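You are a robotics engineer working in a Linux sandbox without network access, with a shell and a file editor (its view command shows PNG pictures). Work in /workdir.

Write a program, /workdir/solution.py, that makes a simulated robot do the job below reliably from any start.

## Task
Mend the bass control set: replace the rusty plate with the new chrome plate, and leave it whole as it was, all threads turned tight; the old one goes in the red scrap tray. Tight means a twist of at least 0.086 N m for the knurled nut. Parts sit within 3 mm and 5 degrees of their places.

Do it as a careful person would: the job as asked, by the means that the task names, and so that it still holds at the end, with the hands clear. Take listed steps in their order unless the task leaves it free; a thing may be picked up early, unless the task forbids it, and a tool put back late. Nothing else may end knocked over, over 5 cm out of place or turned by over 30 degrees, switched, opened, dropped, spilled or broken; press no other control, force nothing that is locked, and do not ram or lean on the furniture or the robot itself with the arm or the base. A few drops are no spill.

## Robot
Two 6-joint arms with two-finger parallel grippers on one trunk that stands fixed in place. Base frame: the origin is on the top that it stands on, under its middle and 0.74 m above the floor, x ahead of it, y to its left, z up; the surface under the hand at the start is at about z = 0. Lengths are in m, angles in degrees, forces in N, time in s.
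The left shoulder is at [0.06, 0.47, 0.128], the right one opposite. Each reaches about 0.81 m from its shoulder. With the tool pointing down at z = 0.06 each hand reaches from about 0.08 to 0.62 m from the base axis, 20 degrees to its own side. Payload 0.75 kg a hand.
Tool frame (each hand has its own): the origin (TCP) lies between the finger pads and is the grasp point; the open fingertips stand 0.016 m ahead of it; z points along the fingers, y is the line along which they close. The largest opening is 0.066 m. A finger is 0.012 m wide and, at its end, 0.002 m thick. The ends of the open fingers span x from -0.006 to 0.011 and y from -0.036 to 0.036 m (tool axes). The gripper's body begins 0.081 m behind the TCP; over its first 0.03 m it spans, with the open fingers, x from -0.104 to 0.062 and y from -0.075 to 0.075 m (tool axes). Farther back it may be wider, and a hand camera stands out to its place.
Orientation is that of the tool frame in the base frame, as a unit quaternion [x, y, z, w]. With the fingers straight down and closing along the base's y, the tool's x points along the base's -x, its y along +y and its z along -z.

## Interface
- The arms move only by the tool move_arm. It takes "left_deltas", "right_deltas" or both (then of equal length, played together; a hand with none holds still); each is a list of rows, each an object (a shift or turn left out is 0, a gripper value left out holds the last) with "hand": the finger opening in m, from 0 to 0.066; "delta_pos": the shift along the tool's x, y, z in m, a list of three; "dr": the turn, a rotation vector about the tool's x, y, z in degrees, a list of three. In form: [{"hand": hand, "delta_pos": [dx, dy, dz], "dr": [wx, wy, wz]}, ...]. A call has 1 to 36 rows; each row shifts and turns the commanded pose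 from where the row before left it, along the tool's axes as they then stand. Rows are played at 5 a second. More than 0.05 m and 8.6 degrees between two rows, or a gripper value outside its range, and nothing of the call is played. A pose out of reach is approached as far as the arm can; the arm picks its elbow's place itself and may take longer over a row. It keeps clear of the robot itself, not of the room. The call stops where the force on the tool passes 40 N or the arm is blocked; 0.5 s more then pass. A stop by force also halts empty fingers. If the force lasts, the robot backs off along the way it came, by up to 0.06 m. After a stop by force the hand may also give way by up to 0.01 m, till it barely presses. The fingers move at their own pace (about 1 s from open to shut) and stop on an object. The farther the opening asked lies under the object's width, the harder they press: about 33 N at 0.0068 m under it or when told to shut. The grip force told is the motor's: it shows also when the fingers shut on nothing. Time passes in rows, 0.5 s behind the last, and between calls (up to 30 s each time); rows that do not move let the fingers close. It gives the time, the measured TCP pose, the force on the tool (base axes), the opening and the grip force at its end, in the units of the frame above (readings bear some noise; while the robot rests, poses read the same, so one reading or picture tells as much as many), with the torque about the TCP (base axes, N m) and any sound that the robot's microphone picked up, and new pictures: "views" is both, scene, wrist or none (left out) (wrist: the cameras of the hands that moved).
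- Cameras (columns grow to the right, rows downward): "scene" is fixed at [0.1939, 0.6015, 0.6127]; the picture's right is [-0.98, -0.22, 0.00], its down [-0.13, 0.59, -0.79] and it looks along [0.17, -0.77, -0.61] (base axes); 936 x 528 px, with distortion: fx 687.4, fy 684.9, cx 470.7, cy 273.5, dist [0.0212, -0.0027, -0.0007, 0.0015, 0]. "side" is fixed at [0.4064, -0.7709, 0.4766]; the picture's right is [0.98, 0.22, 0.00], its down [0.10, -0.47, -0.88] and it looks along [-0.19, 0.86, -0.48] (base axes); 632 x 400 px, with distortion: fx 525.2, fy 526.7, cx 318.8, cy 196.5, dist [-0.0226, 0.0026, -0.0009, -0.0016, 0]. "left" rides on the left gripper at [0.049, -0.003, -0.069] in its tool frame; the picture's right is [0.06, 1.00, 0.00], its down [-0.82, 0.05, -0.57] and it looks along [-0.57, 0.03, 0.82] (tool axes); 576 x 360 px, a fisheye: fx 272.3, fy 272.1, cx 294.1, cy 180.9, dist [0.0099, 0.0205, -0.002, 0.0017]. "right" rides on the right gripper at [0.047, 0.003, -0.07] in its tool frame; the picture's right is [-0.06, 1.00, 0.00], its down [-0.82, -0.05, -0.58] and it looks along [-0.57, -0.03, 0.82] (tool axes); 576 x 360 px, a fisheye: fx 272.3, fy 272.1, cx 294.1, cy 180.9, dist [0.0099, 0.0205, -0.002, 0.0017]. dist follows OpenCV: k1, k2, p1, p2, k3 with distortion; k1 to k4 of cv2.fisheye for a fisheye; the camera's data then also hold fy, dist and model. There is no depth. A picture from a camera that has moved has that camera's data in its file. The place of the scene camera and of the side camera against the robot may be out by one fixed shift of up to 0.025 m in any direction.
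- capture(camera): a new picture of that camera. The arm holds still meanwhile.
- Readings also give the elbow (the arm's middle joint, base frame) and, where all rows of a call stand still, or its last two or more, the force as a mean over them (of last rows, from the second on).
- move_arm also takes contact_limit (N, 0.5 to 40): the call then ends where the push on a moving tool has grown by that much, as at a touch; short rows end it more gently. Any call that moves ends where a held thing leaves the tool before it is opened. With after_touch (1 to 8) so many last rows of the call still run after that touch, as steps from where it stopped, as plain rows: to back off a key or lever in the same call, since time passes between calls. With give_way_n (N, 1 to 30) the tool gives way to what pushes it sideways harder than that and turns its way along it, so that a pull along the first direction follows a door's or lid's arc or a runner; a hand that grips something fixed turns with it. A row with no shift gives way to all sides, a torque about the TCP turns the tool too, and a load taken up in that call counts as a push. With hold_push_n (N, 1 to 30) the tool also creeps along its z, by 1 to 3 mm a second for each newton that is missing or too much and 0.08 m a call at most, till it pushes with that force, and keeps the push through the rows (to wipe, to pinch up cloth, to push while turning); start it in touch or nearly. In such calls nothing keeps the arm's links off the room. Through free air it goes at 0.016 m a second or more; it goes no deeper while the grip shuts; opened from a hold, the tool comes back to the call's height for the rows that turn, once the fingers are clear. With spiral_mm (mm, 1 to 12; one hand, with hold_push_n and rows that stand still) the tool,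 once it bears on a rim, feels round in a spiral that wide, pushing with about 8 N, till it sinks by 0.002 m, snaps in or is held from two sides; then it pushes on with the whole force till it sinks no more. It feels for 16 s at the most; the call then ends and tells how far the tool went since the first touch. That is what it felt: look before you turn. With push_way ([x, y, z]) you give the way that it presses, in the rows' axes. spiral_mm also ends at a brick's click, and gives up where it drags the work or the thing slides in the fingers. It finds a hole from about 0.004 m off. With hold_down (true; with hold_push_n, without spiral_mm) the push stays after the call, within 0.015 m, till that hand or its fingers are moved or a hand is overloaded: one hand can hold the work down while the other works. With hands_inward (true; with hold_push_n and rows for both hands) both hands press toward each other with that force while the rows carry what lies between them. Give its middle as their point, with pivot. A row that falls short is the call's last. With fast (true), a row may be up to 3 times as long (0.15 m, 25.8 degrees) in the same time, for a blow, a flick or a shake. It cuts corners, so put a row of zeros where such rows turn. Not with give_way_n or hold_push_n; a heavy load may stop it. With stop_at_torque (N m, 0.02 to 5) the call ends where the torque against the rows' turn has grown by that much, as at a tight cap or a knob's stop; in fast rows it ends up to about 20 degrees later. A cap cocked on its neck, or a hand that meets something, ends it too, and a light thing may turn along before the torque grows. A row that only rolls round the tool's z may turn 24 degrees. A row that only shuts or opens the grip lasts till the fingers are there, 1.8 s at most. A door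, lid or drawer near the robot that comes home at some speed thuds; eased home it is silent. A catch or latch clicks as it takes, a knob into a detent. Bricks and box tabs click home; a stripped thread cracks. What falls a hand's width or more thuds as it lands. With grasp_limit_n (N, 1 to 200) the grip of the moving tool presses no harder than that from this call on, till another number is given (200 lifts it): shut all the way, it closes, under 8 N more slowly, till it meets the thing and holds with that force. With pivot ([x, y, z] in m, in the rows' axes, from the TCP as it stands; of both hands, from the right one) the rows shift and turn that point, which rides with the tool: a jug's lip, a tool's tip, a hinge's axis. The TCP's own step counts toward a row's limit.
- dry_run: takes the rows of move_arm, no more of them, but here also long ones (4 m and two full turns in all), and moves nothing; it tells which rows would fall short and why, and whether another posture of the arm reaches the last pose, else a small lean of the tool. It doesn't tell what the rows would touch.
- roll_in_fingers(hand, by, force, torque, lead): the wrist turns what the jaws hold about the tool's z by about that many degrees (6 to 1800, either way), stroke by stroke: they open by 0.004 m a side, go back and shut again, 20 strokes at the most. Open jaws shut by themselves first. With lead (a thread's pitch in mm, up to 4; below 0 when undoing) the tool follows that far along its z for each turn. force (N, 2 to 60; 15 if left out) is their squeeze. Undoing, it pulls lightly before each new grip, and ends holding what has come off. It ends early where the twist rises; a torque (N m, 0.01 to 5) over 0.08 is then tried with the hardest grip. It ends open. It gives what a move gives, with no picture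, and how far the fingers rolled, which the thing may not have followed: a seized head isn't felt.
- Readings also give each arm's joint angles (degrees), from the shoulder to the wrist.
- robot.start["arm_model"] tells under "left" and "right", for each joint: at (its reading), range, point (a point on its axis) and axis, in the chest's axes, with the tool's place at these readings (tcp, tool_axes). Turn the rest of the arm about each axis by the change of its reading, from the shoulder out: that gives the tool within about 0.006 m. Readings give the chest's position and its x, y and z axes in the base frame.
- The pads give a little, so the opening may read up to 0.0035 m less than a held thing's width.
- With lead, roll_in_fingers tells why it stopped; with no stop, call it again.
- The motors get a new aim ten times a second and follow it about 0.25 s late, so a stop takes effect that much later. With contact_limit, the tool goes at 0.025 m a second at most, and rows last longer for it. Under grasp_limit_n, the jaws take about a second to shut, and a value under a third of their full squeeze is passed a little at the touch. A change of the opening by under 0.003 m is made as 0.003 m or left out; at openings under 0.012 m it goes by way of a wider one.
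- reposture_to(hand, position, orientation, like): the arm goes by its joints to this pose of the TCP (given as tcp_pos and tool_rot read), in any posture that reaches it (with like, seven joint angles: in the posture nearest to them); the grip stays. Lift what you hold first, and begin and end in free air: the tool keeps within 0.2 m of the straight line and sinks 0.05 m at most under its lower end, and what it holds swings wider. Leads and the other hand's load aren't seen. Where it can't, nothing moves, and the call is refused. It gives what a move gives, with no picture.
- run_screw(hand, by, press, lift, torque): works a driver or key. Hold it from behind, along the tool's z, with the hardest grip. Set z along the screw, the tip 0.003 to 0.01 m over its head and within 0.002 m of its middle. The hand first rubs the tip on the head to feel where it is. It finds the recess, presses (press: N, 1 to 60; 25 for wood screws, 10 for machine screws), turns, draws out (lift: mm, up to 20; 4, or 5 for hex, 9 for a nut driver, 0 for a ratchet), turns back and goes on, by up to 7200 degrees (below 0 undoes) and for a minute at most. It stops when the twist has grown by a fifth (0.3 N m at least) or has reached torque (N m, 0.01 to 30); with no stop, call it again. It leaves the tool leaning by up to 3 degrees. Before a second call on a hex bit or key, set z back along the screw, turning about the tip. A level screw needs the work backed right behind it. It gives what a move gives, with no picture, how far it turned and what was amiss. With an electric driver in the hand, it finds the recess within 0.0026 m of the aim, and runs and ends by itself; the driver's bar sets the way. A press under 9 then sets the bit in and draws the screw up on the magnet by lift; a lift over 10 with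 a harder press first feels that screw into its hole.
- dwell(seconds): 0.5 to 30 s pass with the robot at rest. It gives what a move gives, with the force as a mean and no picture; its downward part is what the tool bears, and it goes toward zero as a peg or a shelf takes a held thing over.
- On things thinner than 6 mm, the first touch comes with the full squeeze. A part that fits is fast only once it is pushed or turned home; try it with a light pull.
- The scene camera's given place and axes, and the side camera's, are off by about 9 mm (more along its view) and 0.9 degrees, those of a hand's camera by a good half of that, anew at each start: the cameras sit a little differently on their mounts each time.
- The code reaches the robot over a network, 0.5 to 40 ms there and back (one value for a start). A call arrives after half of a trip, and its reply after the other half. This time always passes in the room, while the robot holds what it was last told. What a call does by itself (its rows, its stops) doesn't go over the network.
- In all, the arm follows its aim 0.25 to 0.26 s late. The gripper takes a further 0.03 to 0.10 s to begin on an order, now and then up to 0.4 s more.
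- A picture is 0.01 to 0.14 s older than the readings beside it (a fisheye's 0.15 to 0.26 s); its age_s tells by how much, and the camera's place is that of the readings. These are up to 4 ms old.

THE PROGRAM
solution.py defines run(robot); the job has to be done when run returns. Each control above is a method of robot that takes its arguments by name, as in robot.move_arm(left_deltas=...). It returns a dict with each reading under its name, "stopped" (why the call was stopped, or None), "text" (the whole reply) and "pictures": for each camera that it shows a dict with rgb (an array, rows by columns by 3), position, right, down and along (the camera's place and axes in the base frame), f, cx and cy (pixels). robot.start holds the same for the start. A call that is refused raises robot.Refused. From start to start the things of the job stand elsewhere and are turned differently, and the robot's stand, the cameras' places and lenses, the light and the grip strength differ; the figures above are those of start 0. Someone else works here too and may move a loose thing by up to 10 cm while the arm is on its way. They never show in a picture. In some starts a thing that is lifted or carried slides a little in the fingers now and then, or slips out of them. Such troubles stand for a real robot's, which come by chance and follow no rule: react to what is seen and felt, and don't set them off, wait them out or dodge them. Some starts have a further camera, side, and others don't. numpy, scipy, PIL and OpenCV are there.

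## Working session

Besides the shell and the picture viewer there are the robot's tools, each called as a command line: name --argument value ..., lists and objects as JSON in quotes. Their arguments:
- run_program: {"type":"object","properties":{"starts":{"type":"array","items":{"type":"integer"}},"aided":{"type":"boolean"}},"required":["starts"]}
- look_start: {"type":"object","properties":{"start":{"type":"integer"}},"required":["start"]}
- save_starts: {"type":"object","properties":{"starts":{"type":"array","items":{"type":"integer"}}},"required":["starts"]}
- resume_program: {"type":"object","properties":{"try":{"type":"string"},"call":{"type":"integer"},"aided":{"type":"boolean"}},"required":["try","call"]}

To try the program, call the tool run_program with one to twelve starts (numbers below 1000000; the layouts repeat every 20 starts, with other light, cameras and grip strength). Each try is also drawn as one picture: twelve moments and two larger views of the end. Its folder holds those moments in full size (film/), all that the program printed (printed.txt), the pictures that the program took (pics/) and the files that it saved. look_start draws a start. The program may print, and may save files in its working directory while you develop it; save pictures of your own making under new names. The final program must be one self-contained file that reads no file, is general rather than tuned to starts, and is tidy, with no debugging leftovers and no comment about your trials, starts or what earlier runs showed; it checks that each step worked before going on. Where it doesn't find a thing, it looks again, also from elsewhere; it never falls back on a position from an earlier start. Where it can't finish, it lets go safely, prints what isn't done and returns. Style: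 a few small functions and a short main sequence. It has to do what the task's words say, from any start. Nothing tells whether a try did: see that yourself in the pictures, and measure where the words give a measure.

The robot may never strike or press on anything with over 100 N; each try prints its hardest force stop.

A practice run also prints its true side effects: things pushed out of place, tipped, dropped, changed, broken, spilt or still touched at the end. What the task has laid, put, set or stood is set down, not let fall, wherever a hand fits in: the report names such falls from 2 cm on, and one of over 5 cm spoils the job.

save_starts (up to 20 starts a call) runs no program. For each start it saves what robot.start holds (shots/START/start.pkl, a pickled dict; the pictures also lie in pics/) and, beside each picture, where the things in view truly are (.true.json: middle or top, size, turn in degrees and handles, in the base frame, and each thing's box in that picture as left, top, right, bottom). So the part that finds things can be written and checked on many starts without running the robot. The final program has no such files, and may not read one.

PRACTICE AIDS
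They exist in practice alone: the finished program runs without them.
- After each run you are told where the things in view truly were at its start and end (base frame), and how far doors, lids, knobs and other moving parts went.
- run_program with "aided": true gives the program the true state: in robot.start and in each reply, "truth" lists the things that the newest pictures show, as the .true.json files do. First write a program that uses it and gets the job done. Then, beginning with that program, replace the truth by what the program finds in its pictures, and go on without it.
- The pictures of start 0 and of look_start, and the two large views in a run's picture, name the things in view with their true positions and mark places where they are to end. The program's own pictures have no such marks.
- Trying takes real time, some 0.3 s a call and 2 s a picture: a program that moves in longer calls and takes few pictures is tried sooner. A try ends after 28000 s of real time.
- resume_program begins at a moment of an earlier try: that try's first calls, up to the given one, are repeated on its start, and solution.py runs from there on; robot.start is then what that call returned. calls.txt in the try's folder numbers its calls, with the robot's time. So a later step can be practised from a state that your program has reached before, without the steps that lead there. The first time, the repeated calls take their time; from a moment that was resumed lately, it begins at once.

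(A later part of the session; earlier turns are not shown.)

resume_program --try "024_start1" --call 729

```text
start 1: the program ran to its end; ended at 989 s after 120 calls; force stops 0; side effects: cp plate old is still touched; picture: runs/025_start1/film.png
truly, at the start (base frame, m): chrome plate middle [0.405, 0.202, 0.019], turned 32.0 degrees; knurled nut middle [0.316, 0.062, 0.039], turned -90.0 degrees; dome knob middle [0.316, 0.062, 0.053], turned -90.0 degrees; knurled nut middle [0.316, 0.01, 0.039], turned -90.0 degrees; dome knob middle [0.316, 0.01, 0.053], turned -90.0 degrees; knurled nut middle [0.316, -0.042, 0.039], turned -90.0 degrees; dome knob middle [0.316, -0.042, 0.053], turned -90.0 degrees; rusty plate middle [0.316, 0.01, 0.035], turned -90.0 degrees; red scrap tray top [0.223, -0.042, 0.004], turned 5.0 degrees; scrap tray middle [0.223, -0.042, 0.014], turned 5.0 degrees; plate rest middle [0.405, 0.202, 0.009], turned -58.0 degrees; leaflet middle [0.492, -0.111, 0.133], turned -82.0 degrees; keeper bar middle [0.301, -0.43, 0.018], turned -90.0 degrees; ferrite bar middle [0.246, -0.43, 0.018], turned -90.0 degrees
truly, at the end (base frame, m): chrome plate middle [0.405, 0.202, 0.019], turned 32.0 degrees; knurled nut middle [0.262, 0.134, 0.003], turned 112.0 degrees; dome knob middle [0.31, 0.138, 0.009], turned -91.0 degrees; knurled nut middle [0.2, 0.09, 0.003], turned 110.0 degrees; dome knob middle [0.248, 0.095, 0.009], turned -65.0 degrees; knurled nut middle [0.31, -0.169, 0.003], turned -24.0 degrees; dome knob middle [0.314, -0.123, 0.009], turned -90.0 degrees; rusty plate middle [0.242, -0.261, 0.097], turned 179.0 degrees; red scrap tray top [0.223, -0.045, 0.004], turned 5.0 degrees; ferrite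 bar middle [0.246, -0.43, 0.018], turned -90.0 degrees; keeper bar middle [0.301, -0.43, 0.018], turned -90.0 degrees; ribbed board middle [0.301, -0.43, 0.007], turned -90.0 degrees; keeper bar middle [0.356, -0.43, 0.018], turned -90.0 degrees; scrap tray middle [0.223, -0.045, 0.014], turned 5.0 degrees; leaflet middle [0.492, -0.111, 0.133], turned -82.0 degrees; plate rest middle [0.405, 0.202, 0.009], turned -58.0 degrees
True
True r tip [319.4  23.   25.6] F [3. 5. 2.] w 31.1
start 838.2 [ 0.8 -0.  -0.9 -0.1 -0.2  1.1] 0.81
rest 869.8 [ 0.8  0.  -0.9  0.  -0.2  0.9] 0.81
rest 901.4 [ 0.8 -0.  -0.8 -0.  -0.3  0.8] 0.81
0.008 911.2 [ 0.8 -0.  -0.8 -0.1 -0.2  0.7] 0.83
0.008 921.0 [ 0.9 -0.  -0.9 -0.1 -0.2  0.7] 0.81
0.008 930.7 [ 0.9 -0.   2.3  0.1 -0.1  0.2] 0.8
0.008 940.5 [ 0.9 -0.   5.2  0.2 -0.   0.2] 0.81
0.03 945.0 [ 0.8 -0.1  5.4  0.3 -0.1  0.2] 0.81
0.03 949.6 [ 0.8 -0.1  5.3  0.4 -0.1  0.2] 0.81
0.03 954.2 [ 0.8 -0.1  5.4  0.4 -0.1  0.2] 0.81
0.03 958.7 [ 0.8 -0.1  5.3  0.5 -0.1  0.2] 0.81
0.048 962.5 [ 0.8 -0.1  5.4  0.4 -0.1  0.2] 0.8
0.048 966.2 [ 0.8 -0.1  5.3  0.5 -0.1  0.2] 0.83
0.048 970.0 [ 0.8 -0.1  5.3  0.5 -0.1  0.2] 0.83
0.048 973.7 [ 0.7 -0.1  5.3  0.7 -0.1  0.2] 0.84
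up 977.5 [ 0.7 -0.   5.3  0.8 -0.1  0.1] 0.81
up 981.2 [ 0.7 -0.   5.3  0.8 -0.   0.1] 0.81
up 985.0 [ 0.7 -0.   5.3  0.8 -0.1  0.1] 0.81
up 988.7 [ 0.7 -0.   5.3  0.8 -0.1  0.1] 0.8
calls 849 real 70
```

```bash
cd /workdir && ls && wc -l src/*.py && cat mk.sh && cat src/a_geom.py
```

```text
__pycache__
blk.pkl
corr.pkl
exp
lg.py
mk.sh
mont.py
mounts.pkl
pics
plot.py
runs
shots
solution.py
src
start0
stash_bare.pkl
stash_chrome.pkl
stash_down.pkl
stash_hover.pkl
stash_nut.pkl
stash_nutoff.pkl
stash_seat.pkl
t_age.py
t_axis.py
t_bias.py
t_blk0.py
t_cams.py
t_col.py
t_err.py
t_errs.py
t_fing0.py
t_fing1.py
t_fr.py
t_fr2.py
t_fr3.py
t_gl.py
t_knob.py
t_kp.py
t_list.py
t_log.py
t_nut.py
t_plate.py
t_rusty.py
t_stat.py
t_sv.py
t_trk.py
vis0.py
  326 src/a_geom.py
   91 src/a_things.py
  248 src/b_arm.py
  177 src/c_bench.py
  298 src/d_job.py
 1140 total
#!/bin/bash
cd /workdir; cat src/*.py exp/harness.py "$@" > solution.py; python3 -m py_compile solution.py
"""Mend the bass control set: swap its rusty plate for the chrome one.

Every fine move is guided by a hand camera. The camera is first placed against the fingers that it
sees; the wooden base of the set, which is screwed to the table, then tells where the hand truly is.
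"""
from collections import namedtuple

import cv2
import numpy as np
from scipy.ndimage import gaussian_filter, gaussian_filter1d, map_coordinates
from scipy.spatial.transform import Rotation

MM = 0.001
UP = np.array([0.0, 0.0, 1.0])
DOWN = np.diag([-1.0, 1.0, -1.0])
TIP = 0.016               # from the TCP to the fingertips
GRIP_X = 0.003            # where along the tool's x a part is held

# Sizes of the set. Heights are above the table; the base's frame has y along the row of pots.
BASE_HALF = np.array([0.032, 0.0953])
BASE_TOP = 0.0178
SCREWS = np.array([[x, y, 0.021] for x in (-0.0222, 0.0222) for y in (-0.0855, 0.0855)])
POT_PITCH = 0.052
PLATE_HALF = np.array([0.016, 0.080])
PLATE_TOP = 0.036
THREAD_TOP = 0.041        # of a nut's foot, where its thread takes
THREAD_TURN = 2250        # degrees from there to the plate
KNOB_FOOT = 0.044
KNOB_TOP = 0.062

# Edges of the finger on the +y side, from its inner face: outer ridge, tip, far side of the pad.
FINGER = MM * np.array([[[4.9, 1.97, 16], [12.56, 18.48, -22]],
                        [[4.9, 0, 16], [-4.9, 0, 16]],
                        [[-4.9, -0.05, 16], [-28.95, 6.71, -50]]])
PAD_X = 0.0037


class Trouble(Exception):
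    """A step did not work."""


class Dropped(Trouble):
    """What the hand carried has left it."""


# ---------------------------------------------------------------- geometry

def turn(vector):
    """Rotation matrix of a rotation vector in degrees."""
    return Rotation.from_rotvec(np.asarray(vector, float), degrees=True).as_matrix()


def turn_vector(matrix):
    return Rotation.from_matrix(matrix).as_rotvec(degrees=True)


def yawed(angle):
    return turn(angle * UP)


def wrapped(angle):
    return (angle + 180) % 360 - 180


def norm(vectors):
    return np.linalg.norm(vectors, axis=-1)


def grid(*ranges):
    return np.stack(np.meshgrid(*ranges), -1).reshape(-1, len(ranges))


class Frame:
    """A place and three axes."""

    def __init__(self, position, axes):
        self.position, self.axes = np.array(position, float), np.array(axes, float)

    @property
    def yaw(self):
        """How far its y is turned from the y of the outer frame, seen from above."""
        return np.degrees(np.arctan2(-self.axes[0, 1], self.axes[1, 1]))

    def outer(self, points):
        return np.asarray(points) @ self.axes.T + self.position

    def inner(self, points):
        return (np.asarray(points) - self.position) @ self.axes

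    def __matmul__(self, other):
        return Frame(self.outer(other.position), self.axes @ other.axes)

    def inverse(self):
        return Frame(-self.position @ self.axes, self.axes.T)

    def nudged(self, change):
        """Shifted by change[:3] and turned about its own origin by change[3:], in the outer axes."""
        return Frame(self.position + change[:3], turn(change[3:]) @ self.axes)

    def beyond(self, other):
        """The change that nudges another frame to this one."""
        return np.r_[self.position - other.position, turn_vector(self.axes @ other.axes.T)]


def raised(frame, height):
    return Frame(frame.position + height * UP, frame.axes)


def spun(frame, angle):
    """The frame turned about its own z."""
    return Frame(frame.position, frame.axes @ yawed(angle))


def levelled(frame, z):
    """The frame set flat at height z."""
    return Frame(np.r_[frame.position[:2], z], yawed(frame.yaw))


def outline(points, along, out):
    """Edge samples, each with a neighbour along the edge and one on its brighter side."""
    points = np.asarray(points, float)
    return np.stack([points, points + 1e-5 * np.asarray(along), points + 1e-5 * np.asarray(out)])


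def line(start, end, out, count, span=(0.04, 0.96)):
    start, end = np.asarray(start, float), np.asarray(end, float)
    return outline(start + np.linspace(*span, count)[:, None] * (end - start), end - start, out)


def arc(centre, radius, count, middle=0.0, width=360.0, out=1):
    angles = np.radians(middle + width * ((np.arange(count) + 0.5) / count - 0.5))
    spokes = np.c_[np.cos(angles), np.sin(angles), np.zeros(count)]
    return outline(np.asarray(centre) + radius * spokes, np.cross(UP, spokes), out * spokes)


def joined(outlines):
    return np.concatenate(outlines, axis=1)


# ---------------------------------------------------------------- pictures

def sample(image, pixels):
    return map_coordinates(image, [pixels[..., 1], pixels[..., 0]], order=1, mode="nearest")


class Picture:
    """A hand camera's picture, its colours divided by those of the table, and sorted into layers.

    tool is where the hand was, mount the camera's frame in it, held the half size of what it carried.
    """

    def __init__(self, shot, tool, mount, opening, held, tint=None):
        self.tool, self.mount, self.opening, self.held = tool, mount, opening, held
        self.focal = np.array([shot["f"], shot["fy"]])
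        self.centre = np.array([shot["cx"], shot["cy"]])
        self.series = np.r_[shot["dist"][::-1], 1.0]
        rgb = shot["rgb"].astype(np.float32)
        self.size = np.array(rgb.shape[1::-1])
        some = rgb[::4, ::4].reshape(-1, 3)
        bright = some[some[:, 1] > 0.7 * np.percentile(some[:, 1], 90)]
        self.tint = np.median(bright / bright[:, 1:2], axis=0) if tint is None else tint
        rgb /= self.tint * np.median(bright[:, 1])
        self.grey = gaussian_filter(rgb[..., 1:].mean(axis=2), 0.4)
        sharp = gaussian_filter(rgb, (0.6, 0.6, 0)) + 0.03
        self.light = np.log(sharp[..., 0] + 0.05)
        self.blue = np.clip(np.log(sharp[..., 2] / sharp[..., 0]) / 0.16, -1.5, 1.2)
        self.metal = np.clip(2.5 * self.blue - 0.5, 0, 1)
        around = cv2.medianBlur(np.uint8(100 * np.clip(self.blue + 0.5, 0, 2)), 91) / 100 - 0.5
        self.ring = np.clip(2.2 * (self.blue - around) - 0.4, 0, 1)
        red, green, blue = np.moveaxis(gaussian_filter(rgb, (1, 1, 0)) + 0.01, 2, 0)
        self.red = np.float32((red > 1.85 * green) & (blue > 0.88 * green) & (red > 0.2))
        self.wood = np.float32((red > 1.14 * green) & (red > 1.2 * blue) & (red > 0.14)) * (1 - self.red)
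        self.black = np.float32((green < 0.33) & (red < 1.14 * green))
        self.table = np.float32((green > 0.35) & (abs(gaussian_filter(self.blue, 1.5) + 0.2) < 0.45))

    def project(self, points):
        """Pixels of points given in the camera's frame."""
        radius = np.hypot(points[..., 0], points[..., 1]) + 1e-12
        angle = np.arctan2(radius, points[..., 2])
        scale = angle * np.polyval(self.series, angle ** 2) / radius
        return points[..., :2] * scale[..., None] * self.focal + self.centre

    def shows(self, pixels, margin=4):
        inside = ((pixels > margin) & (pixels < self.size - 1 - margin)).all(axis=-1)
        return inside & (norm(pixels - self.centre) < 1.07 * self.focal[0] - margin)

    def clear(self, points):
        """Which points, given in the tool's frame, neither the fingers nor their load hide."""
        eye = self.mount.position
        x, y, _ = np.moveaxis(eye + (points - eye) * (TIP - eye[2]) / np.maximum(points[..., 2:] - eye[2], 1e-3), -1, 0)
        outward = abs(y) - self.opening / 2
        behind_finger = (outward > -0.0015) & (x < np.maximum(0.011 - 0.2 * outward, -0.002))
        behind_load = (x < GRIP_X + 1.3 * self.held[1]) & (abs(y) < 1.15 * self.held[0])
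        return ~behind_finger & ~behind_load


def edge_normals(pixels):
    along, out = pixels[1] - pixels[0], pixels[2] - pixels[0]
    normals = np.c_[-along[:, 1], along[:, 0]] / (norm(along)[:, None] + 1e-30)
    return normals * np.sign((normals * out).sum(axis=1))[:, None]


def find_edges(image, pixels, normals, reach):
    """The steepest rise within reach along each normal: its pixel and its height."""
    steps = np.arange(-reach - 2, reach + 2.01, 0.25)
    profile = sample(image, pixels[:, None] + steps[:, None] * normals[:, None])
    rise = 8 * gaussian_filter1d(profile, 2.5, axis=1, order=1, mode="nearest")
    best = 8 + rise[:, 8:-8].argmax(axis=1)
    before, peak, after = (rise[np.arange(len(best)), best + k] for k in (-1, 0, 1))
    fine = np.clip(0.5 * (before - after) / (before - 2 * peak + after - 1e-9), -1, 1)
    is_peak = (peak >= before) & (peak >= after)
    return pixels + (steps[best] + 0.25 * fine)[:, None] * normals, peak * is_peak


def fit_edges(draw, detect, start, spread, reaches):
    """Fit a model's numbers so that its outline lies on the edges of a picture.

    draw(numbers) gives the outline's pixels, detect(pixels, normals, reach) the edges found there and
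    which of them count; spread is how far from zero each number is expected to lie.
    Returns the numbers and which samples ended on an edge.
    """
    numbers, spread = np.array(start, float), np.asarray(spread, float)
    for reach in reaches:
        pixels = draw(numbers)
        normals = edge_normals(pixels)
        found, good = detect(pixels[0], normals, reach)
        slopes = np.stack([((draw(numbers + step)[0] - pixels[0]) * normals).sum(axis=1)
                           for step in np.diag(1e-3 * spread)], axis=1) / 1e-3
        misses = ((found - pixels[0]) * normals).sum(axis=1)
        change = np.zeros(len(numbers))
        for scale in reach * np.array([1.0, 0.6, 0.4, 0.25, 0.25, 0.25]):
            weights = good / (1 + ((misses - slopes @ change) / scale) ** 2) ** 2 / max(0.25 * reach, 0.6) ** 2
            change = np.linalg.solve(slopes.T @ (weights[:, None] * slopes) + np.eye(len(numbers)),
                                     slopes.T @ (weights * misses) - numbers / spread)
        numbers = numbers + change * spread
    return numbers, good & (abs(misses - slopes @ change) < 0.8)


def finger_outline(opening):
    one = joined([line(*FINGER[0], (1, 1, 1), 14, (0.06, 0.8)), line(*FINGER[1], (0, -1, 0.3), 6, (0.2, 0.8)),
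                  line(*FINGER[2], (-0.3, -1, 0), 18, (0.04, 0.8))]) + [PAD_X, opening / 2, 0]
    return joined([one, one * [1, -1, 1]])


def fit_mount(mount, pictures):
    """The camera's frame in the tool's, from pictures of the fingers; and the share of edges met."""
    edges = [finger_outline(picture.opening) for picture in pictures]
    shifts = grid(*3 * [np.arange(-18, 18.1, 1.5) * MM])
    scores = 0
    for picture, edge in zip(pictures, edges):
        edge = edge[:, edge[0, :, 2] > 0]
        dark = gaussian_filter((picture.grey < 0.4).astype(float), 2.5)
        normals = edge_normals(picture.project(mount.inner(edge)))
        pixels = picture.project(mount.inner(edge[0] - shifts[:, None]))
        scores = scores + (sample(dark, pixels - 4 * normals) - sample(dark, pixels + 4 * normals)).mean(axis=1)

    def draw(change):
        return joined([picture.project(mount.nudged(change).inner(edge)) for picture, edge in zip(pictures, edges)])

    def detect(pixels, normals, reach):
        parts = zip(pictures, np.split(pixels, len(pictures)), np.split(normals, len(pictures)))
        found, rise = map(np.concatenate, zip(*(find_edges(picture.grey, p, n, reach) for picture, p, n in parts)))
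        return found, (rise > 0.1) & pictures[0].shows(found)

    change, met = fit_edges(draw, detect, np.r_[shifts[scores.argmax()], 0, 0, 0], 3 * [0.008] + 3 * [0.45],
                            (16, 10, 6, 3, 2, 2))
    return mount.nudged(change), met.mean()


def base_outline(eye):
    """What a camera at eye, in the base's frame, sees of its edges and screws; and which are screws."""
    (x, y), rims = BASE_HALF, []
    for side in (-1, 1):
        z = 0 if side * eye[0] > x else BASE_TOP
        long_edge = line([side * x, -y, z], [side * x, y, z], (side, 0, 0), 48)
        beside_label = (abs((long_edge[0, :, 1] / POT_PITCH + 0.5) % 1 - 0.5) > 0.36) | (abs(long_edge[0, :, 1]) > 0.072)
        rims.append(long_edge[:, beside_label | (side > 0)])
        z = 0 if side * eye[1] > y else BASE_TOP
        rims.append(line([-x, side * y, z], [x, side * y, z], (0, side, 0), 16, (0.07, 0.93)))
    rims = joined(rims)
    edges = joined([rims] + [arc(screw, 0.0035, 12, out=-1) for screw in SCREWS])
    sight = eye - edges[0]
    hidden = np.zeros(edges.shape[1], bool)
    for z in np.linspace(PLATE_TOP - 0.002, KNOB_TOP, 6):
        at = edges[0] + sight * ((z - edges[0, :, 2]) / sight[:, 2])[:, None]
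        if z < PLATE_TOP:
            nearest, radius = np.clip(at[:, 1], -0.064, 0.064), PLATE_HALF[0]
        else:
            nearest, radius = POT_PITCH * np.clip(np.round(at[:, 1] / POT_PITCH), -1, 1), 0.010
        hidden |= np.hypot(at[:, 0], at[:, 1] - nearest) < radius + 0.0015
    return edges[:, ~hidden], (np.arange(len(hidden)) >= rims.shape[1])[~hidden]


def fit_base(picture, base, shift, tilt):
    """Correct a picture's tool frame, which is good to about shift (m) and tilt (degrees).

    Returns the frame and how many samples met the long edges, the ends and the screws.
    """
    tool, mount = base.inverse() @ picture.tool, picture.mount
    camera = tool @ mount
    edges, screw = base_outline(camera.position)
    wide = 3 * shift + 3 * np.radians(tilt) * tool.position[2]
    start = np.zeros(6)
    if wide > 0.004:
        steps = np.linspace(-wide, wide, 25)
        shifts = grid(steps, steps, np.linspace(-2 * shift, 2 * shift, 7))
        rims = edges[:, ~screw]
        normals = edge_normals(picture.project(camera.inner(rims)))
        pixels = picture.project(camera.inner(rims[0] - shifts[:, None]))
        wood = gaussian_filter(picture.wood, 1.2)
        scores = sample(wood, pixels - 3 * normals) * np.clip(sample(picture.grey, pixels + 3 * normals), 0, 0.7)
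        start[:3] = shifts[(scores * (1 - sample(wood, pixels + 3 * normals))).sum(axis=1).argmax()]

    def detect(pixels, normals, reach):
        found, rise = find_edges(picture.grey, pixels, normals, reach)
        on_wood = sample(picture.wood, found - 2.5 * normals) > 0.5
        seen = picture.shows(found) & picture.clear(tool.nudged(change).inner(edges[0]))
        return found, (rise > 0.07) & on_wood & seen & ((reach < 5) | ~screw)

    change = start
    for reaches in ((8, 6, 4), (4, 3, 2, 2)):
        edges, screw = base_outline((tool.nudged(change) @ mount).position)
        change, met = fit_edges(lambda c: picture.project((tool.nudged(c) @ mount).inner(edges)), detect, change,
                                3 * [shift] + 3 * [tilt], reaches)
    end = abs(edges[0, :, 1]) > BASE_HALF[1] - 1e-4
    return base @ tool.nudged(change), np.array([(met & ~screw & ~end).sum(), (met & end).sum(), (met & screw).sum()])
```

```bash
cd /workdir && cat src/a_things.py
```

```text
# ---------------------------------------------------------------- loose things

# How a thing looks from above: the picture layer that it shows in, the height of that face, its half
# size, the radius of its corners, its holes along y, and the width of the border that differs from it.
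Kind = namedtuple("Kind", "name layer height half corner holes border")
BASE = Kind("control set", "wood", 0.015, BASE_HALF, 0.003, (), 0.015)
TRAY = Kind("scrap tray", "red", 0.024, (0.0425, 0.105), 0.012, (), 0.015)
RUSTY = Kind("rusty plate", "wood", 0.002, PLATE_HALF, 0.016, (), 0.008)
CHROME = Kind("chrome plate", "metal", 0.020, PLATE_HALF, 0.016, (-POT_PITCH, 0, POT_PITCH), 0.012)
NUT = Kind("nut", "ring", 0.006, (0.0083, 0.0083), 0.0083, (0,), 0.004)
KNOB = Kind("knob", "black", 0.010, (0.010, 0.010), 0.010, (), 0.007)


def plan_view(pictures, layer, points):
    """Per point: 1 where the last picture that sees it shows the layer, -1 where not, 0 if none sees it."""
    field = 0
    for picture in pictures:
        local = picture.tool.inner(points)
        pixels = picture.project(picture.mount.inner(local))
        seen = picture.shows(pixels) & picture.clear(local)
        field = np.where(seen, 2 * sample(getattr(picture, layer), pixels) - 1, field)
    return np.float32(field)


def outside(kind, points):
    """How far points in a thing's own frame lie outside its outline, seen from above."""
    beyond = abs(points[..., :2]) - kind.half + kind.corner
    return norm(np.maximum(beyond, 0)) + np.minimum(beyond.max(axis=-1), 0) - kind.corner


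def find(pictures, kind, near, radius, avoid=()):
    """The best match of a kind within radius of a frame: its own frame on the table, and a score up to 1."""
    cell = 0.0008 if kind.half[1] < 0.02 else 0.002
    reach = int((norm(kind.half) + kind.border) / cell) + 1
    steps = cell * np.arange(-reach - int(radius / cell), reach + int(radius / cell) + 1)
    points = grid(steps + near.position[0], steps + near.position[1], [kind.height]).reshape(len(steps), -1, 3)
    field = plan_view(pictures, kind.layer, points)
    seen, least_seen = np.float32(field != 0), 0.3 if np.any(pictures[0].held) else 0.7
    pale, around = np.float32(plan_view(pictures, "metal", points) > 0), 2 * (int(0.1 / cell),)
    on_leaflet = cv2.blur(pale, around) > 0.55 * cv2.blur(seen, around)
    allowed = (norm(points[..., :2] - near.position[:2]) <= radius) & ~on_leaflet
    for place in avoid:
        allowed &= norm(points[..., :2] - place.position[:2]) > 0.012
    steps = cell * np.arange(-reach, reach + 1)
    best = near, -1
    for yaw in near.yaw + (np.arange(-90, 90, 3) if kind.half[0] != kind.half[1] else np.zeros(1)):
        local = grid(steps, steps, [0]).reshape(len(steps), -1, 3) @ yawed(yaw)
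        distance = outside(kind, local)
        to_hole = np.min([norm(local - [0, y, 0]) for y in kind.holes] + [np.ones_like(distance)], axis=0)
        zones = [(1, (distance < 0) & (to_hole > 0.0052)), (-1, (distance > cell) & (distance < kind.border)),
                 (-1, to_hole < 0.004)]
        shares = [(sign, zone / zone.sum()) for sign, zone in zones if zone.any()]
        means = [sign * cv2.filter2D(field, -1, share) / np.maximum(cv2.filter2D(seen, -1, share), least_seen)
                 for sign, share in shares]
        scores = np.where(allowed, (np.min(means, axis=0) + np.mean(means[:2], axis=0)) / 2, -1)
        if scores.max() > best[1]:
            best = Frame(points.reshape(-1, 3)[scores.argmax()] * [1, 1, 0], yawed(yaw)), scores.max()
    return best


def knob_outline(eye):
    """The foot of a knob on the side of a camera at eye, and the rim of its dome on the other."""
    bearing = np.degrees(np.arctan2(eye[1], eye[0]))
    return joined([arc([0, 0, 0], 0.0098, 14, bearing, 100), arc([0, 0, 0.0135], 0.0098, 22, bearing + 180, 160)])


def nut_outline():
    return joined([arc([0, 0, 0.006], 0.0083, 24, out=-1), arc([0, 0, 0.006], 0.005, 24)])


def plate_outline():
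    x, y = PLATE_HALF[0], PLATE_HALF[1] - PLATE_HALF[0]
    sides = [line([side * x, -y, 0.002], [side * x, y, 0.002], (-side, 0, 0), 24) for side in (-1, 1)]
    ends = [arc([0, side * y, 0.002], x, 10, 90 * side, 180, -1) for side in (-1, 1)]
    return joined(sides + ends + [arc([0, k * POT_PITCH, 0.002], 0.0048, 16) for k in (-1, 0, 1)])


def fit_outline(picture, layer, camera, thing, edges, spread, reaches=(8, 5, 3, 2, 2)):
    """Correct a thing's frame by its outline. Returns it and the share of the visible samples met."""
    def draw(change):
        pixels = picture.project(camera.inner(thing.nudged(change[:6]).outer(edges)))
        return pixels + change[6] * edge_normals(pixels)

    def detect(pixels, normals, reach):
        found, rise = find_edges(layer, pixels, normals, reach)
        return found, (rise > 0.3) & picture.shows(found)

    change, met = fit_edges(draw, detect, np.zeros(7), np.r_[spread, 0.5], reaches)
    return thing.nudged(change[:6]), met.sum() / max(picture.shows(draw(change)[0]).sum(), 1)
```

```bash
cd /workdir && cat src/b_arm.py
```

```text
# ---------------------------------------------------------------- arms

WRIST = 0.2               # from the TCP back to the wrist joint
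REACH = 0.592             # from the shoulder to the wrist, with the elbow still bent
CRUISE = 0.102            # TCP height at which a carried part clears the set
JOINT_STIFFNESS = 245.0   # N m / rad


def over(frame):
    return raised(frame, max(CRUISE - frame.position[2], 0))


def rolled(tool, angle):
    """A tool frame turned about the axis of the held part; clockwise from above is positive."""
    pivot = Frame([GRIP_X, 0, 0], np.eye(3))
    return spun(tool @ pivot, angle) @ pivot.inverse()


def rows_along(path, stride, swing=8):
    rows = []
    for start, end in zip(path, path[1:]):
        spin = turn_vector(start.axes.T @ end.axes)
        count = int(max(norm(end.position - start.position) / stride, norm(spin) / swing)) + 1
        shift = start.inner(end.position) / count
        rows += [{"delta_pos": (shift @ turn(spin * k / count)).tolist(), "dr": (spin / count).tolist()}
                 for k in range(count)]
    return rows


class Arm:
    """One arm: what it was told (aim), what its motors read (read) and where it truly is (tool)."""

    def __init__(self, robot, side):
        self.robot, self.side = robot, side
        self.sign = 1 if side == "left" else -1
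        self.shoulder = np.array([0.06, 0.47 * self.sign, 0.128])
        self.note(robot.start)
        self.aim = self.read
        self.sag = np.zeros(6)                        # from the aim to the reading, at rest
        self.error = np.zeros(6)                      # from the reading to the true frame ...
        self.twist = Frame(np.zeros(3), np.eye(3))    # ... and the last joint's own part of that
        self.drag = 4.0                               # the force that friction shows on the way down
        self.held = self.load = None                  # the kind of what it carries, and its frame in the tool's
        self.tint, self.views = None, []
        shot = robot.start["pictures"][side]
        axes = Rotation.from_matrix(np.c_[shot["right"], shot["down"], shot["along"]]).as_matrix()
        self.mount = self.read.inverse() @ Frame(shot["position"], axes)

    def note(self, reply):
        self.reply = reply
        self.read = Frame(self["tcp_pos"], Rotation.from_quat(self["tool_rot"]).as_matrix())

    def __getitem__(self, reading):
        return self.reply[f"{self.side}_{reading}"]

    @property
    def tool(self):
        return self.true(self.read)

    def true(self, read):
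        return read.nudged(self.error) @ self.twist

    def aim_for(self, goal):
        return (goal @ self.twist.inverse()).nudged(-self.error).nudged(-self.sag)

    def correct(self, tool):
        """Learn that the hand is truly at this frame."""
        tilt = Rotation.align_vectors(tool.axes[:, 2], self.read.axes[:, 2])[0]
        self.error = np.r_[tool.position - self.read.position, tilt.as_rotvec(degrees=True)]
        self.twist = self.read.nudged(self.error).inverse() @ tool

    def stretch(self, goal):
        """How far the wrist would be from the shoulder."""
        return norm(goal.outer([0, 0, -WRIST]) - self.shoulder)

    def within_reach(self, goal):
        """The goal, drawn toward the shoulder as far as it has to be."""
        inward = (self.shoulder - goal.position) * [1, 1, 0]
        while self.stretch(goal) > REACH:
            goal = Frame(goal.position + 0.02 * inward, goal.axes)
        return goal

    def bearing(self, frame):
        outward = frame.outer([0, 0, -WRIST]) - self.shoulder
        return np.degrees(np.arctan2(outward[1], outward[0]))

    def wrist_turn(self, frame):
        """The angle that the last joint takes for a frame that points about downward."""
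        return wrapped(frame.yaw - self.bearing(frame))

    def route(self, goal):
        """The aims that lead to a true frame, turning the hand the way round that the wrist allows."""
        end = self.aim_for(goal)
        swing = self.wrist_turn(end) + self.bearing(end) - self.wrist_turn(self.aim) - self.bearing(self.aim)
        midway = Frame((self.aim.position + end.position) / 2, yawed(swing / 2) @ self.aim.axes)
        return [self.aim, midway, end] if abs(swing) > 60 else [self.aim, end]

    def reaches(self, goal):
        """Whether the hand can come down on a frame from above."""
        if self.stretch(over(goal)) > REACH or abs(self.wrist_turn(goal)) > 150:
            return False
        rows = rows_along(self.route(over(goal)) + [self.aim_for(goal)], stride=1, swing=180)
        return "short" not in self.robot.dry_run(**{self.side + "_deltas": rows})["text"]

    def play(self, rows, aim, **options):
        """Play rows that end at aim. Tells whether they were all played."""
        for first in range(0, len(rows), 36):
            self.note(self.robot.move_arm(**{self.side + "_deltas": rows[first:first + 36]}, **options))
            whole = not self.reply["stopped"] and "short" not in self.reply["text"]
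            if not whole:
                break
        self.aim = aim if whole else self.read.nudged(-self.sag)
        if self.held and ("left the tool" in self.reply["text"] or self["gripper_width"] < self.held.half[0]):
            self.held = None
            raise Dropped
        return whole

    def steer(self, aim, stride=0.015):
        """Lead the aim along a straight line to a new one."""
        return self.play(rows_along([self.aim, aim], stride), aim)

    def shift(self, vector):
        return self.steer(self.aim.nudged(np.r_[vector, 0, 0, 0]))

    def move(self, goal):
        path = self.route(goal)
        return self.play(rows_along(path, stride=0.03), path[-1])

    def rise(self):
        if self.tool.position[2] < CRUISE - 0.005:
            self.shift((CRUISE + 0.012 - self.tool.position[2]) * UP)

    def travel(self, goal):
        """Go over everything to the point above a goal, arriving from above."""
        self.rise()
        self.move(raised(over(goal), 0.012))
        self.steer(raised(self.aim, -0.012), stride=0.004)

    def fingers(self, opening):
        self.held = None
        self.play([{"hand": opening}, {}, {}], self.aim)

    def grasp(self, kind):
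        """Shut the fingers. Tells whether they closed on something as wide as that kind."""
        self.fingers(0)
        if -0.0045 < self["gripper_width"] - 2 * kind.half[0] < 0.002:
            self.held = kind
        return self.held is not None

    def let_go(self, opening):
        self.relax()
        self.fingers(opening)
        self.glide(raised(self.tool, 0.02))
        self.rise()

    def roll(self, angle):
        count = int(abs(angle) / 23) + 1
        return self.play([{"dr": [0, 0, angle / count]}] * count, rolled(self.aim, angle), pivot=[GRIP_X, 0, 0])

    def torque_at_rest(self):
        """The twist about the upright that the motors show, as the mean of a few readings."""
        twists = []
        for _ in range(3):
            self.note(self.robot.dwell(seconds=0.5))
            twists.append(self["torque"][2])
        return np.mean(twists)

    def relax(self):
        """Take the strain out of shoulder and elbow, so that the hand neither presses nor drifts."""
        for _ in range(2):
            self.note(self.robot.dwell(seconds=0.6))
            wrist = self.read.outer([0, 0, -WRIST])
            axis = np.cross(UP, wrist - self.shoulder)
            change = np.zeros(6)
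            for joint in (self.shoulder, self["elbow"]):
                spin = axis * (axis @ np.cross(wrist - joint, self["mean force"])) / (axis @ axis) / JOINT_STIFFNESS
                change += np.r_[np.cross(spin, self.read.position - joint), np.degrees(spin)]
            self.steer(self.aim.nudged(change))

    def glide(self, goal, push=6.0, step=0.0025):
        """Go straight up or down to a true frame in short steps, steering sideways by the readings.

        The joints keep sliding one way, so their friction does not upset the steering.
        Tells whether the goal's height was reached before the hand pushed or pulled that hard.
        """
        way = np.sign(goal.position[2] - self.tool.position[2])
        limit = self.drag + push
        for _ in range(80):
            miss = goal.position - self.tool.position
            if way * miss[2] < 0.0009:
                return True
            rise = way * np.clip(abs(miss[2]), 0.001, step * (2 if abs(miss[2]) > 0.02 else 1))
            sideways = np.clip(0.6 * miss[:2], -abs(rise), abs(rise))
            if not self.shift(np.r_[sideways, rise]) or -way * self["wrist_force"][2] > limit:
                break
            if way < 0 and miss[2] < -0.01:
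                self.drag += 0.15 * np.clip(self["wrist_force"][2] - self.drag, -1, 1)
                self.sag += 0.15 * (self.read.beyond(self.aim) - self.sag)
        return False

    def touch(self, goal, push=3.5):
        """Come down on something that is expected at a true frame. Returns how much higher it was met."""
        if self.tool.position[2] < goal.position[2] + 0.006 or self.glide(raised(goal, 0.005)):
            self.glide(raised(goal, -0.007), push, step=0.0015)
        return self.tool.position[2] - goal.position[2]

    def align(self, goal):
        """One correction of the hand's turn and of its place in plan."""
        change = goal.beyond(self.tool)
        change[2] = -0.003
        self.steer(self.aim.nudged(change))

    def picture(self):
        self.note(self.robot.dwell(seconds=0.5))
        shot = self.robot.capture(camera=self.side)["pictures"][self.side]
        held = self.held.half if self.held else (0, 0)
        return Picture(shot, self.tool, self.mount, self["gripper_width"], held, self.tint)

    def retire(self):
        """Go to the arm's own side, out of the other's way."""
        self.travel(Frame([0.25, 0.38 * self.sign, 0.2], DOWN))

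    def calibrate(self):
        """Place the camera against the fingers, with the bare table behind them."""
        for x, y, pitch in ((0.25, 0.25, 20), (0.22, 0.38, 25), (0.3, 0.15, 30)):
            self.move(Frame([x, y * self.sign, 0.22], turn([0, pitch, 0]) @ DOWN))
            pictures = []
            for opening in (0.025, 0.066):
                self.fingers(opening)
                pictures.append(self.picture())
            mount, met = fit_mount(self.mount, pictures)
            if met > 0.65:
                self.mount, self.tint = mount, pictures[-1].tint
                return
        raise Trouble(f"the {self.side} camera does not show the fingers")

    def look_around(self, eye):
        """Pictures of the table with the camera at one place high above it, each with the hand's reading."""
        views = []
        self.travel(self.within_reach(Frame(eye - 0.08 * UP, DOWN)))
        for pitch in (-24, -6, 12, 30):
            axes = turn([0, pitch, 0]) @ DOWN
            self.move(self.within_reach(Frame(eye - axes @ self.mount.position, axes)))
            views.append((self.picture(), self.read))
        self.move(self.within_reach(Frame(eye - 0.08 * UP, DOWN)))
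        return views
```

```bash
cd /workdir && cat src/c_bench.py
```

```text
# ---------------------------------------------------------------- finding the way on the bench

FOUND = 0.42              # the least score of a true match
SMALL_OPENING = 0.034


class Part:
    """A part of the job: its seat on the set, and where it was last known to lie when off it."""

    def __init__(self, kind, seat, place=None):
        self.kind, self.seat, self.place = kind, seat, place


class Bench:
    """Both arms, the frames of the set's base and of the tray, and the parts."""

    def __init__(self, robot):
        self.arms = [Arm(robot, "left"), Arm(robot, "right")]
        self.arm = self.base = self.tray = None
        self.knobs, self.nuts, self.rusty, self.chrome = [], [], None, None

    def use(self, arm):
        """Make an arm the one at work, once the other is out of its way."""
        if self.arm not in (None, arm):
            self.arm.retire()
        self.arm = arm
        return arm

    def nearest_arm(self, place):
        return self.use(min(self.arms, key=lambda arm: norm(place.position - arm.shoulder)))

    def taken(self, but):
        """Where the knobs and nuts are, but for one."""
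        return [part.place or part.seat for part in self.knobs + self.nuts if part is not but]


def upright_load(depth=0.0):
    """A knob's or nut's frame in the tool's, its foot that far beyond the fingertips."""
    return Frame([GRIP_X, 0, TIP + depth], DOWN)


def plate_load(lean):
    """A plate's frame in the tool's, held across its middle by a hand that leans along it."""
    axes = (yawed(90) @ turn([0, lean, 0]) @ DOWN).T
    return Frame([GRIP_X, 0, TIP - 0.008] - axes @ (0.001 * UP), axes)


def sight(arm, base, lost=False):
    """Learn from a picture of the set where the hand truly is. Returns the picture."""
    picture = arm.picture()
    for wide in (True,) if lost else (False, True):
        if wide:
            picture.tool = base @ find([picture], BASE, base, 0.08)[0].inverse() @ picture.tool
            picture.tool = fit_base(picture, base, 0.008, 4)[0]
        tool, (long_edges, ends, screws) = fit_base(picture, base, 0.004, 1.5)
        if long_edges >= 12 and ends + screws >= 10:
            arm.correct(tool)
            picture.tool = tool
            return picture
    raise Trouble("the set does not show where it should")


def lookout(arm, base, aside=0.0):
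    """Where the hand's camera has the whole set before it."""
    return arm.within_reach(Frame(base.outer([-0.01, aside * arm.sign, 0.14]), base.axes @ DOWN))


def measure_base(arm, base):
    """The base's frame, from two sightings between which the hand goes a known way."""
    seen, read = [], []
    for aside in (0.1, 0.0):
        arm.travel(lookout(arm, base, aside))
        sight(arm, base, lost=True)
        seen.append(arm.tool)
        read.append(arm.read.position)
    ways = np.array([read[1] - read[0], seen[1].position - seen[0].position])
    angles = np.degrees(np.arctan2(ways[:, 1], ways[:, 0]))
    axes = yawed(wrapped(angles[0] - angles[1]))
    change = Frame((read[1] - axes @ seen[1].position) * [1, 1, 0], axes)
    arm.correct(change @ seen[1])
    return change @ base


def best_match(bench, kind, near):
    """A large thing's frame from either arm's first look around, or else from a new search."""
    thing, score = max((find(arm.views, kind, near, 0.4) for arm in bench.arms), key=lambda match: match[1])
    return thing if score > FOUND else search(bench.arm, kind, near)


def survey(bench):
    """Find the set, the tray and the new plate, and tie both hands to the set."""
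    views = {}
    for arm in bench.arms:
        arm.calibrate()
        arm.retire()
    for arm in bench.arms:
        views[arm] = bench.use(arm).look_around(np.array([0.25, 0.12 * arm.sign, 0.33]))
        arm.views = [picture for picture, _ in views[arm]]
    base = best_match(bench, BASE, Frame([0.3, 0, 0], np.eye(3)))
    first = bench.nearest_arm(base)
    base = bench.base = measure_base(first, base)
    for arm in sorted(bench.arms, key=lambda arm: arm is not first):
        if arm is not first:
            bench.use(arm).travel(lookout(arm, base))
            sight(arm, base, lost=True)
        for picture, read in views[arm]:
            picture.tool = arm.true(read)
    pots = [Frame(base.outer([0, k * POT_PITCH, 0]), base.axes) for k in (-1, 0, 1)]
    bench.knobs = [Part(KNOB, raised(pot, KNOB_FOOT)) for pot in pots]
    bench.nuts = [Part(NUT, raised(pot, PLATE_TOP)) for pot in pots]
    bench.rusty = Part(RUSTY, raised(base, PLATE_TOP - 0.002))
    bench.chrome = Part(CHROME, bench.rusty.seat, best_match(bench, CHROME, base))
    bench.tray = best_match(bench, TRAY, base)


def search(arm, kind, near, avoid=()):
    """Look for a thing that is not where it was: from above that place, then from all round it."""
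    for x, y, radius in ((0, 0, 0.14), (-0.06, 0.1, 0.3), (-0.06, -0.1, 0.3), (0, 0.2 * arm.sign, 0.45)):
        eye = np.r_[np.clip(near.position[0] + x, 0.2, 0.3), near.position[1] + y, 0.27]
        thing, score = find([picture for picture, _ in arm.look_around(eye)], kind, near, radius, avoid)
        if score > FOUND:
            return thing
    raise Trouble(f"the {kind.name} was not found")


def hover(arm, kind, thing, grip, avoid=()):
    """Bring the hand over a loose thing, wherever it is by now; grip(thing) is the hand's frame at it."""
    for _ in range(6):
        arm.travel(grip(thing))
        seen, score = find([arm.picture()], kind, thing, 0.03, avoid)
        if score < FOUND:
            seen = search(arm, kind, thing, avoid)
        elif norm(seen.position - thing.position) < 0.008 and abs(wrapped(seen.yaw - thing.yaw)) < 7:
            return seen
        thing = seen
    raise Trouble(f"the hand did not get over the {kind.name}")


def facing(arm, goal, yaw):
    """How far the last joint has to roll a hand at goal to give it that yaw."""
    return arm.wrist_turn(goal) - wrapped(yaw - arm.bearing(goal))


def approach(bench, goal):
    """Bring the hand truly over a goal on the set, which it sights while facing it. Returns the picture."""
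    arm = bench.arm
    swing = facing(arm, goal, bench.base.yaw)
    for _ in range(3):
        arm.travel(raised(over(rolled(goal, swing)), PLATE_HALF[1] * norm(goal.axes[:2, 2])))
        before = arm.tool
        picture = sight(arm, bench.base)
        change = arm.tool.beyond(before)
        if norm(change[:3]) < 0.003 and norm(change[3:]) < 1.5:
            break
    if abs(swing) > 10:
        arm.roll(-swing)
    arm.align(goal)
    return picture


def free_spots(bench, part):
    """Places on the bare table which the arm at work reaches, the nearest to a part's seat first."""
    arm, base = bench.arm, bench.base
    steps = np.arange(-0.3, 0.3, 0.004)
    points = base.outer(grid(steps, steps, [0])).reshape(len(steps), -1, 3)
    bare = cv2.medianBlur(np.uint8(plan_view(arm.views, "table", points) > 0), 3)
    room = 0.004 * cv2.distanceTransform(bare, cv2.DIST_L2, 5)
    spots = points[(room > 0.04) & (points[..., 0] < base.position[0])]
    for place in bench.taken(but=part):
        spots = spots[norm(spots[:, :2] - place.position[:2]) > 0.044]
    while len(spots):
        spot = Frame(spots[norm(spots - part.seat.position).argmin()], base.axes)
        if arm.reaches(spot @ upright_load().inverse()):
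            yield spot
        spots = spots[norm(spots - spot.position) > 0.015]
```

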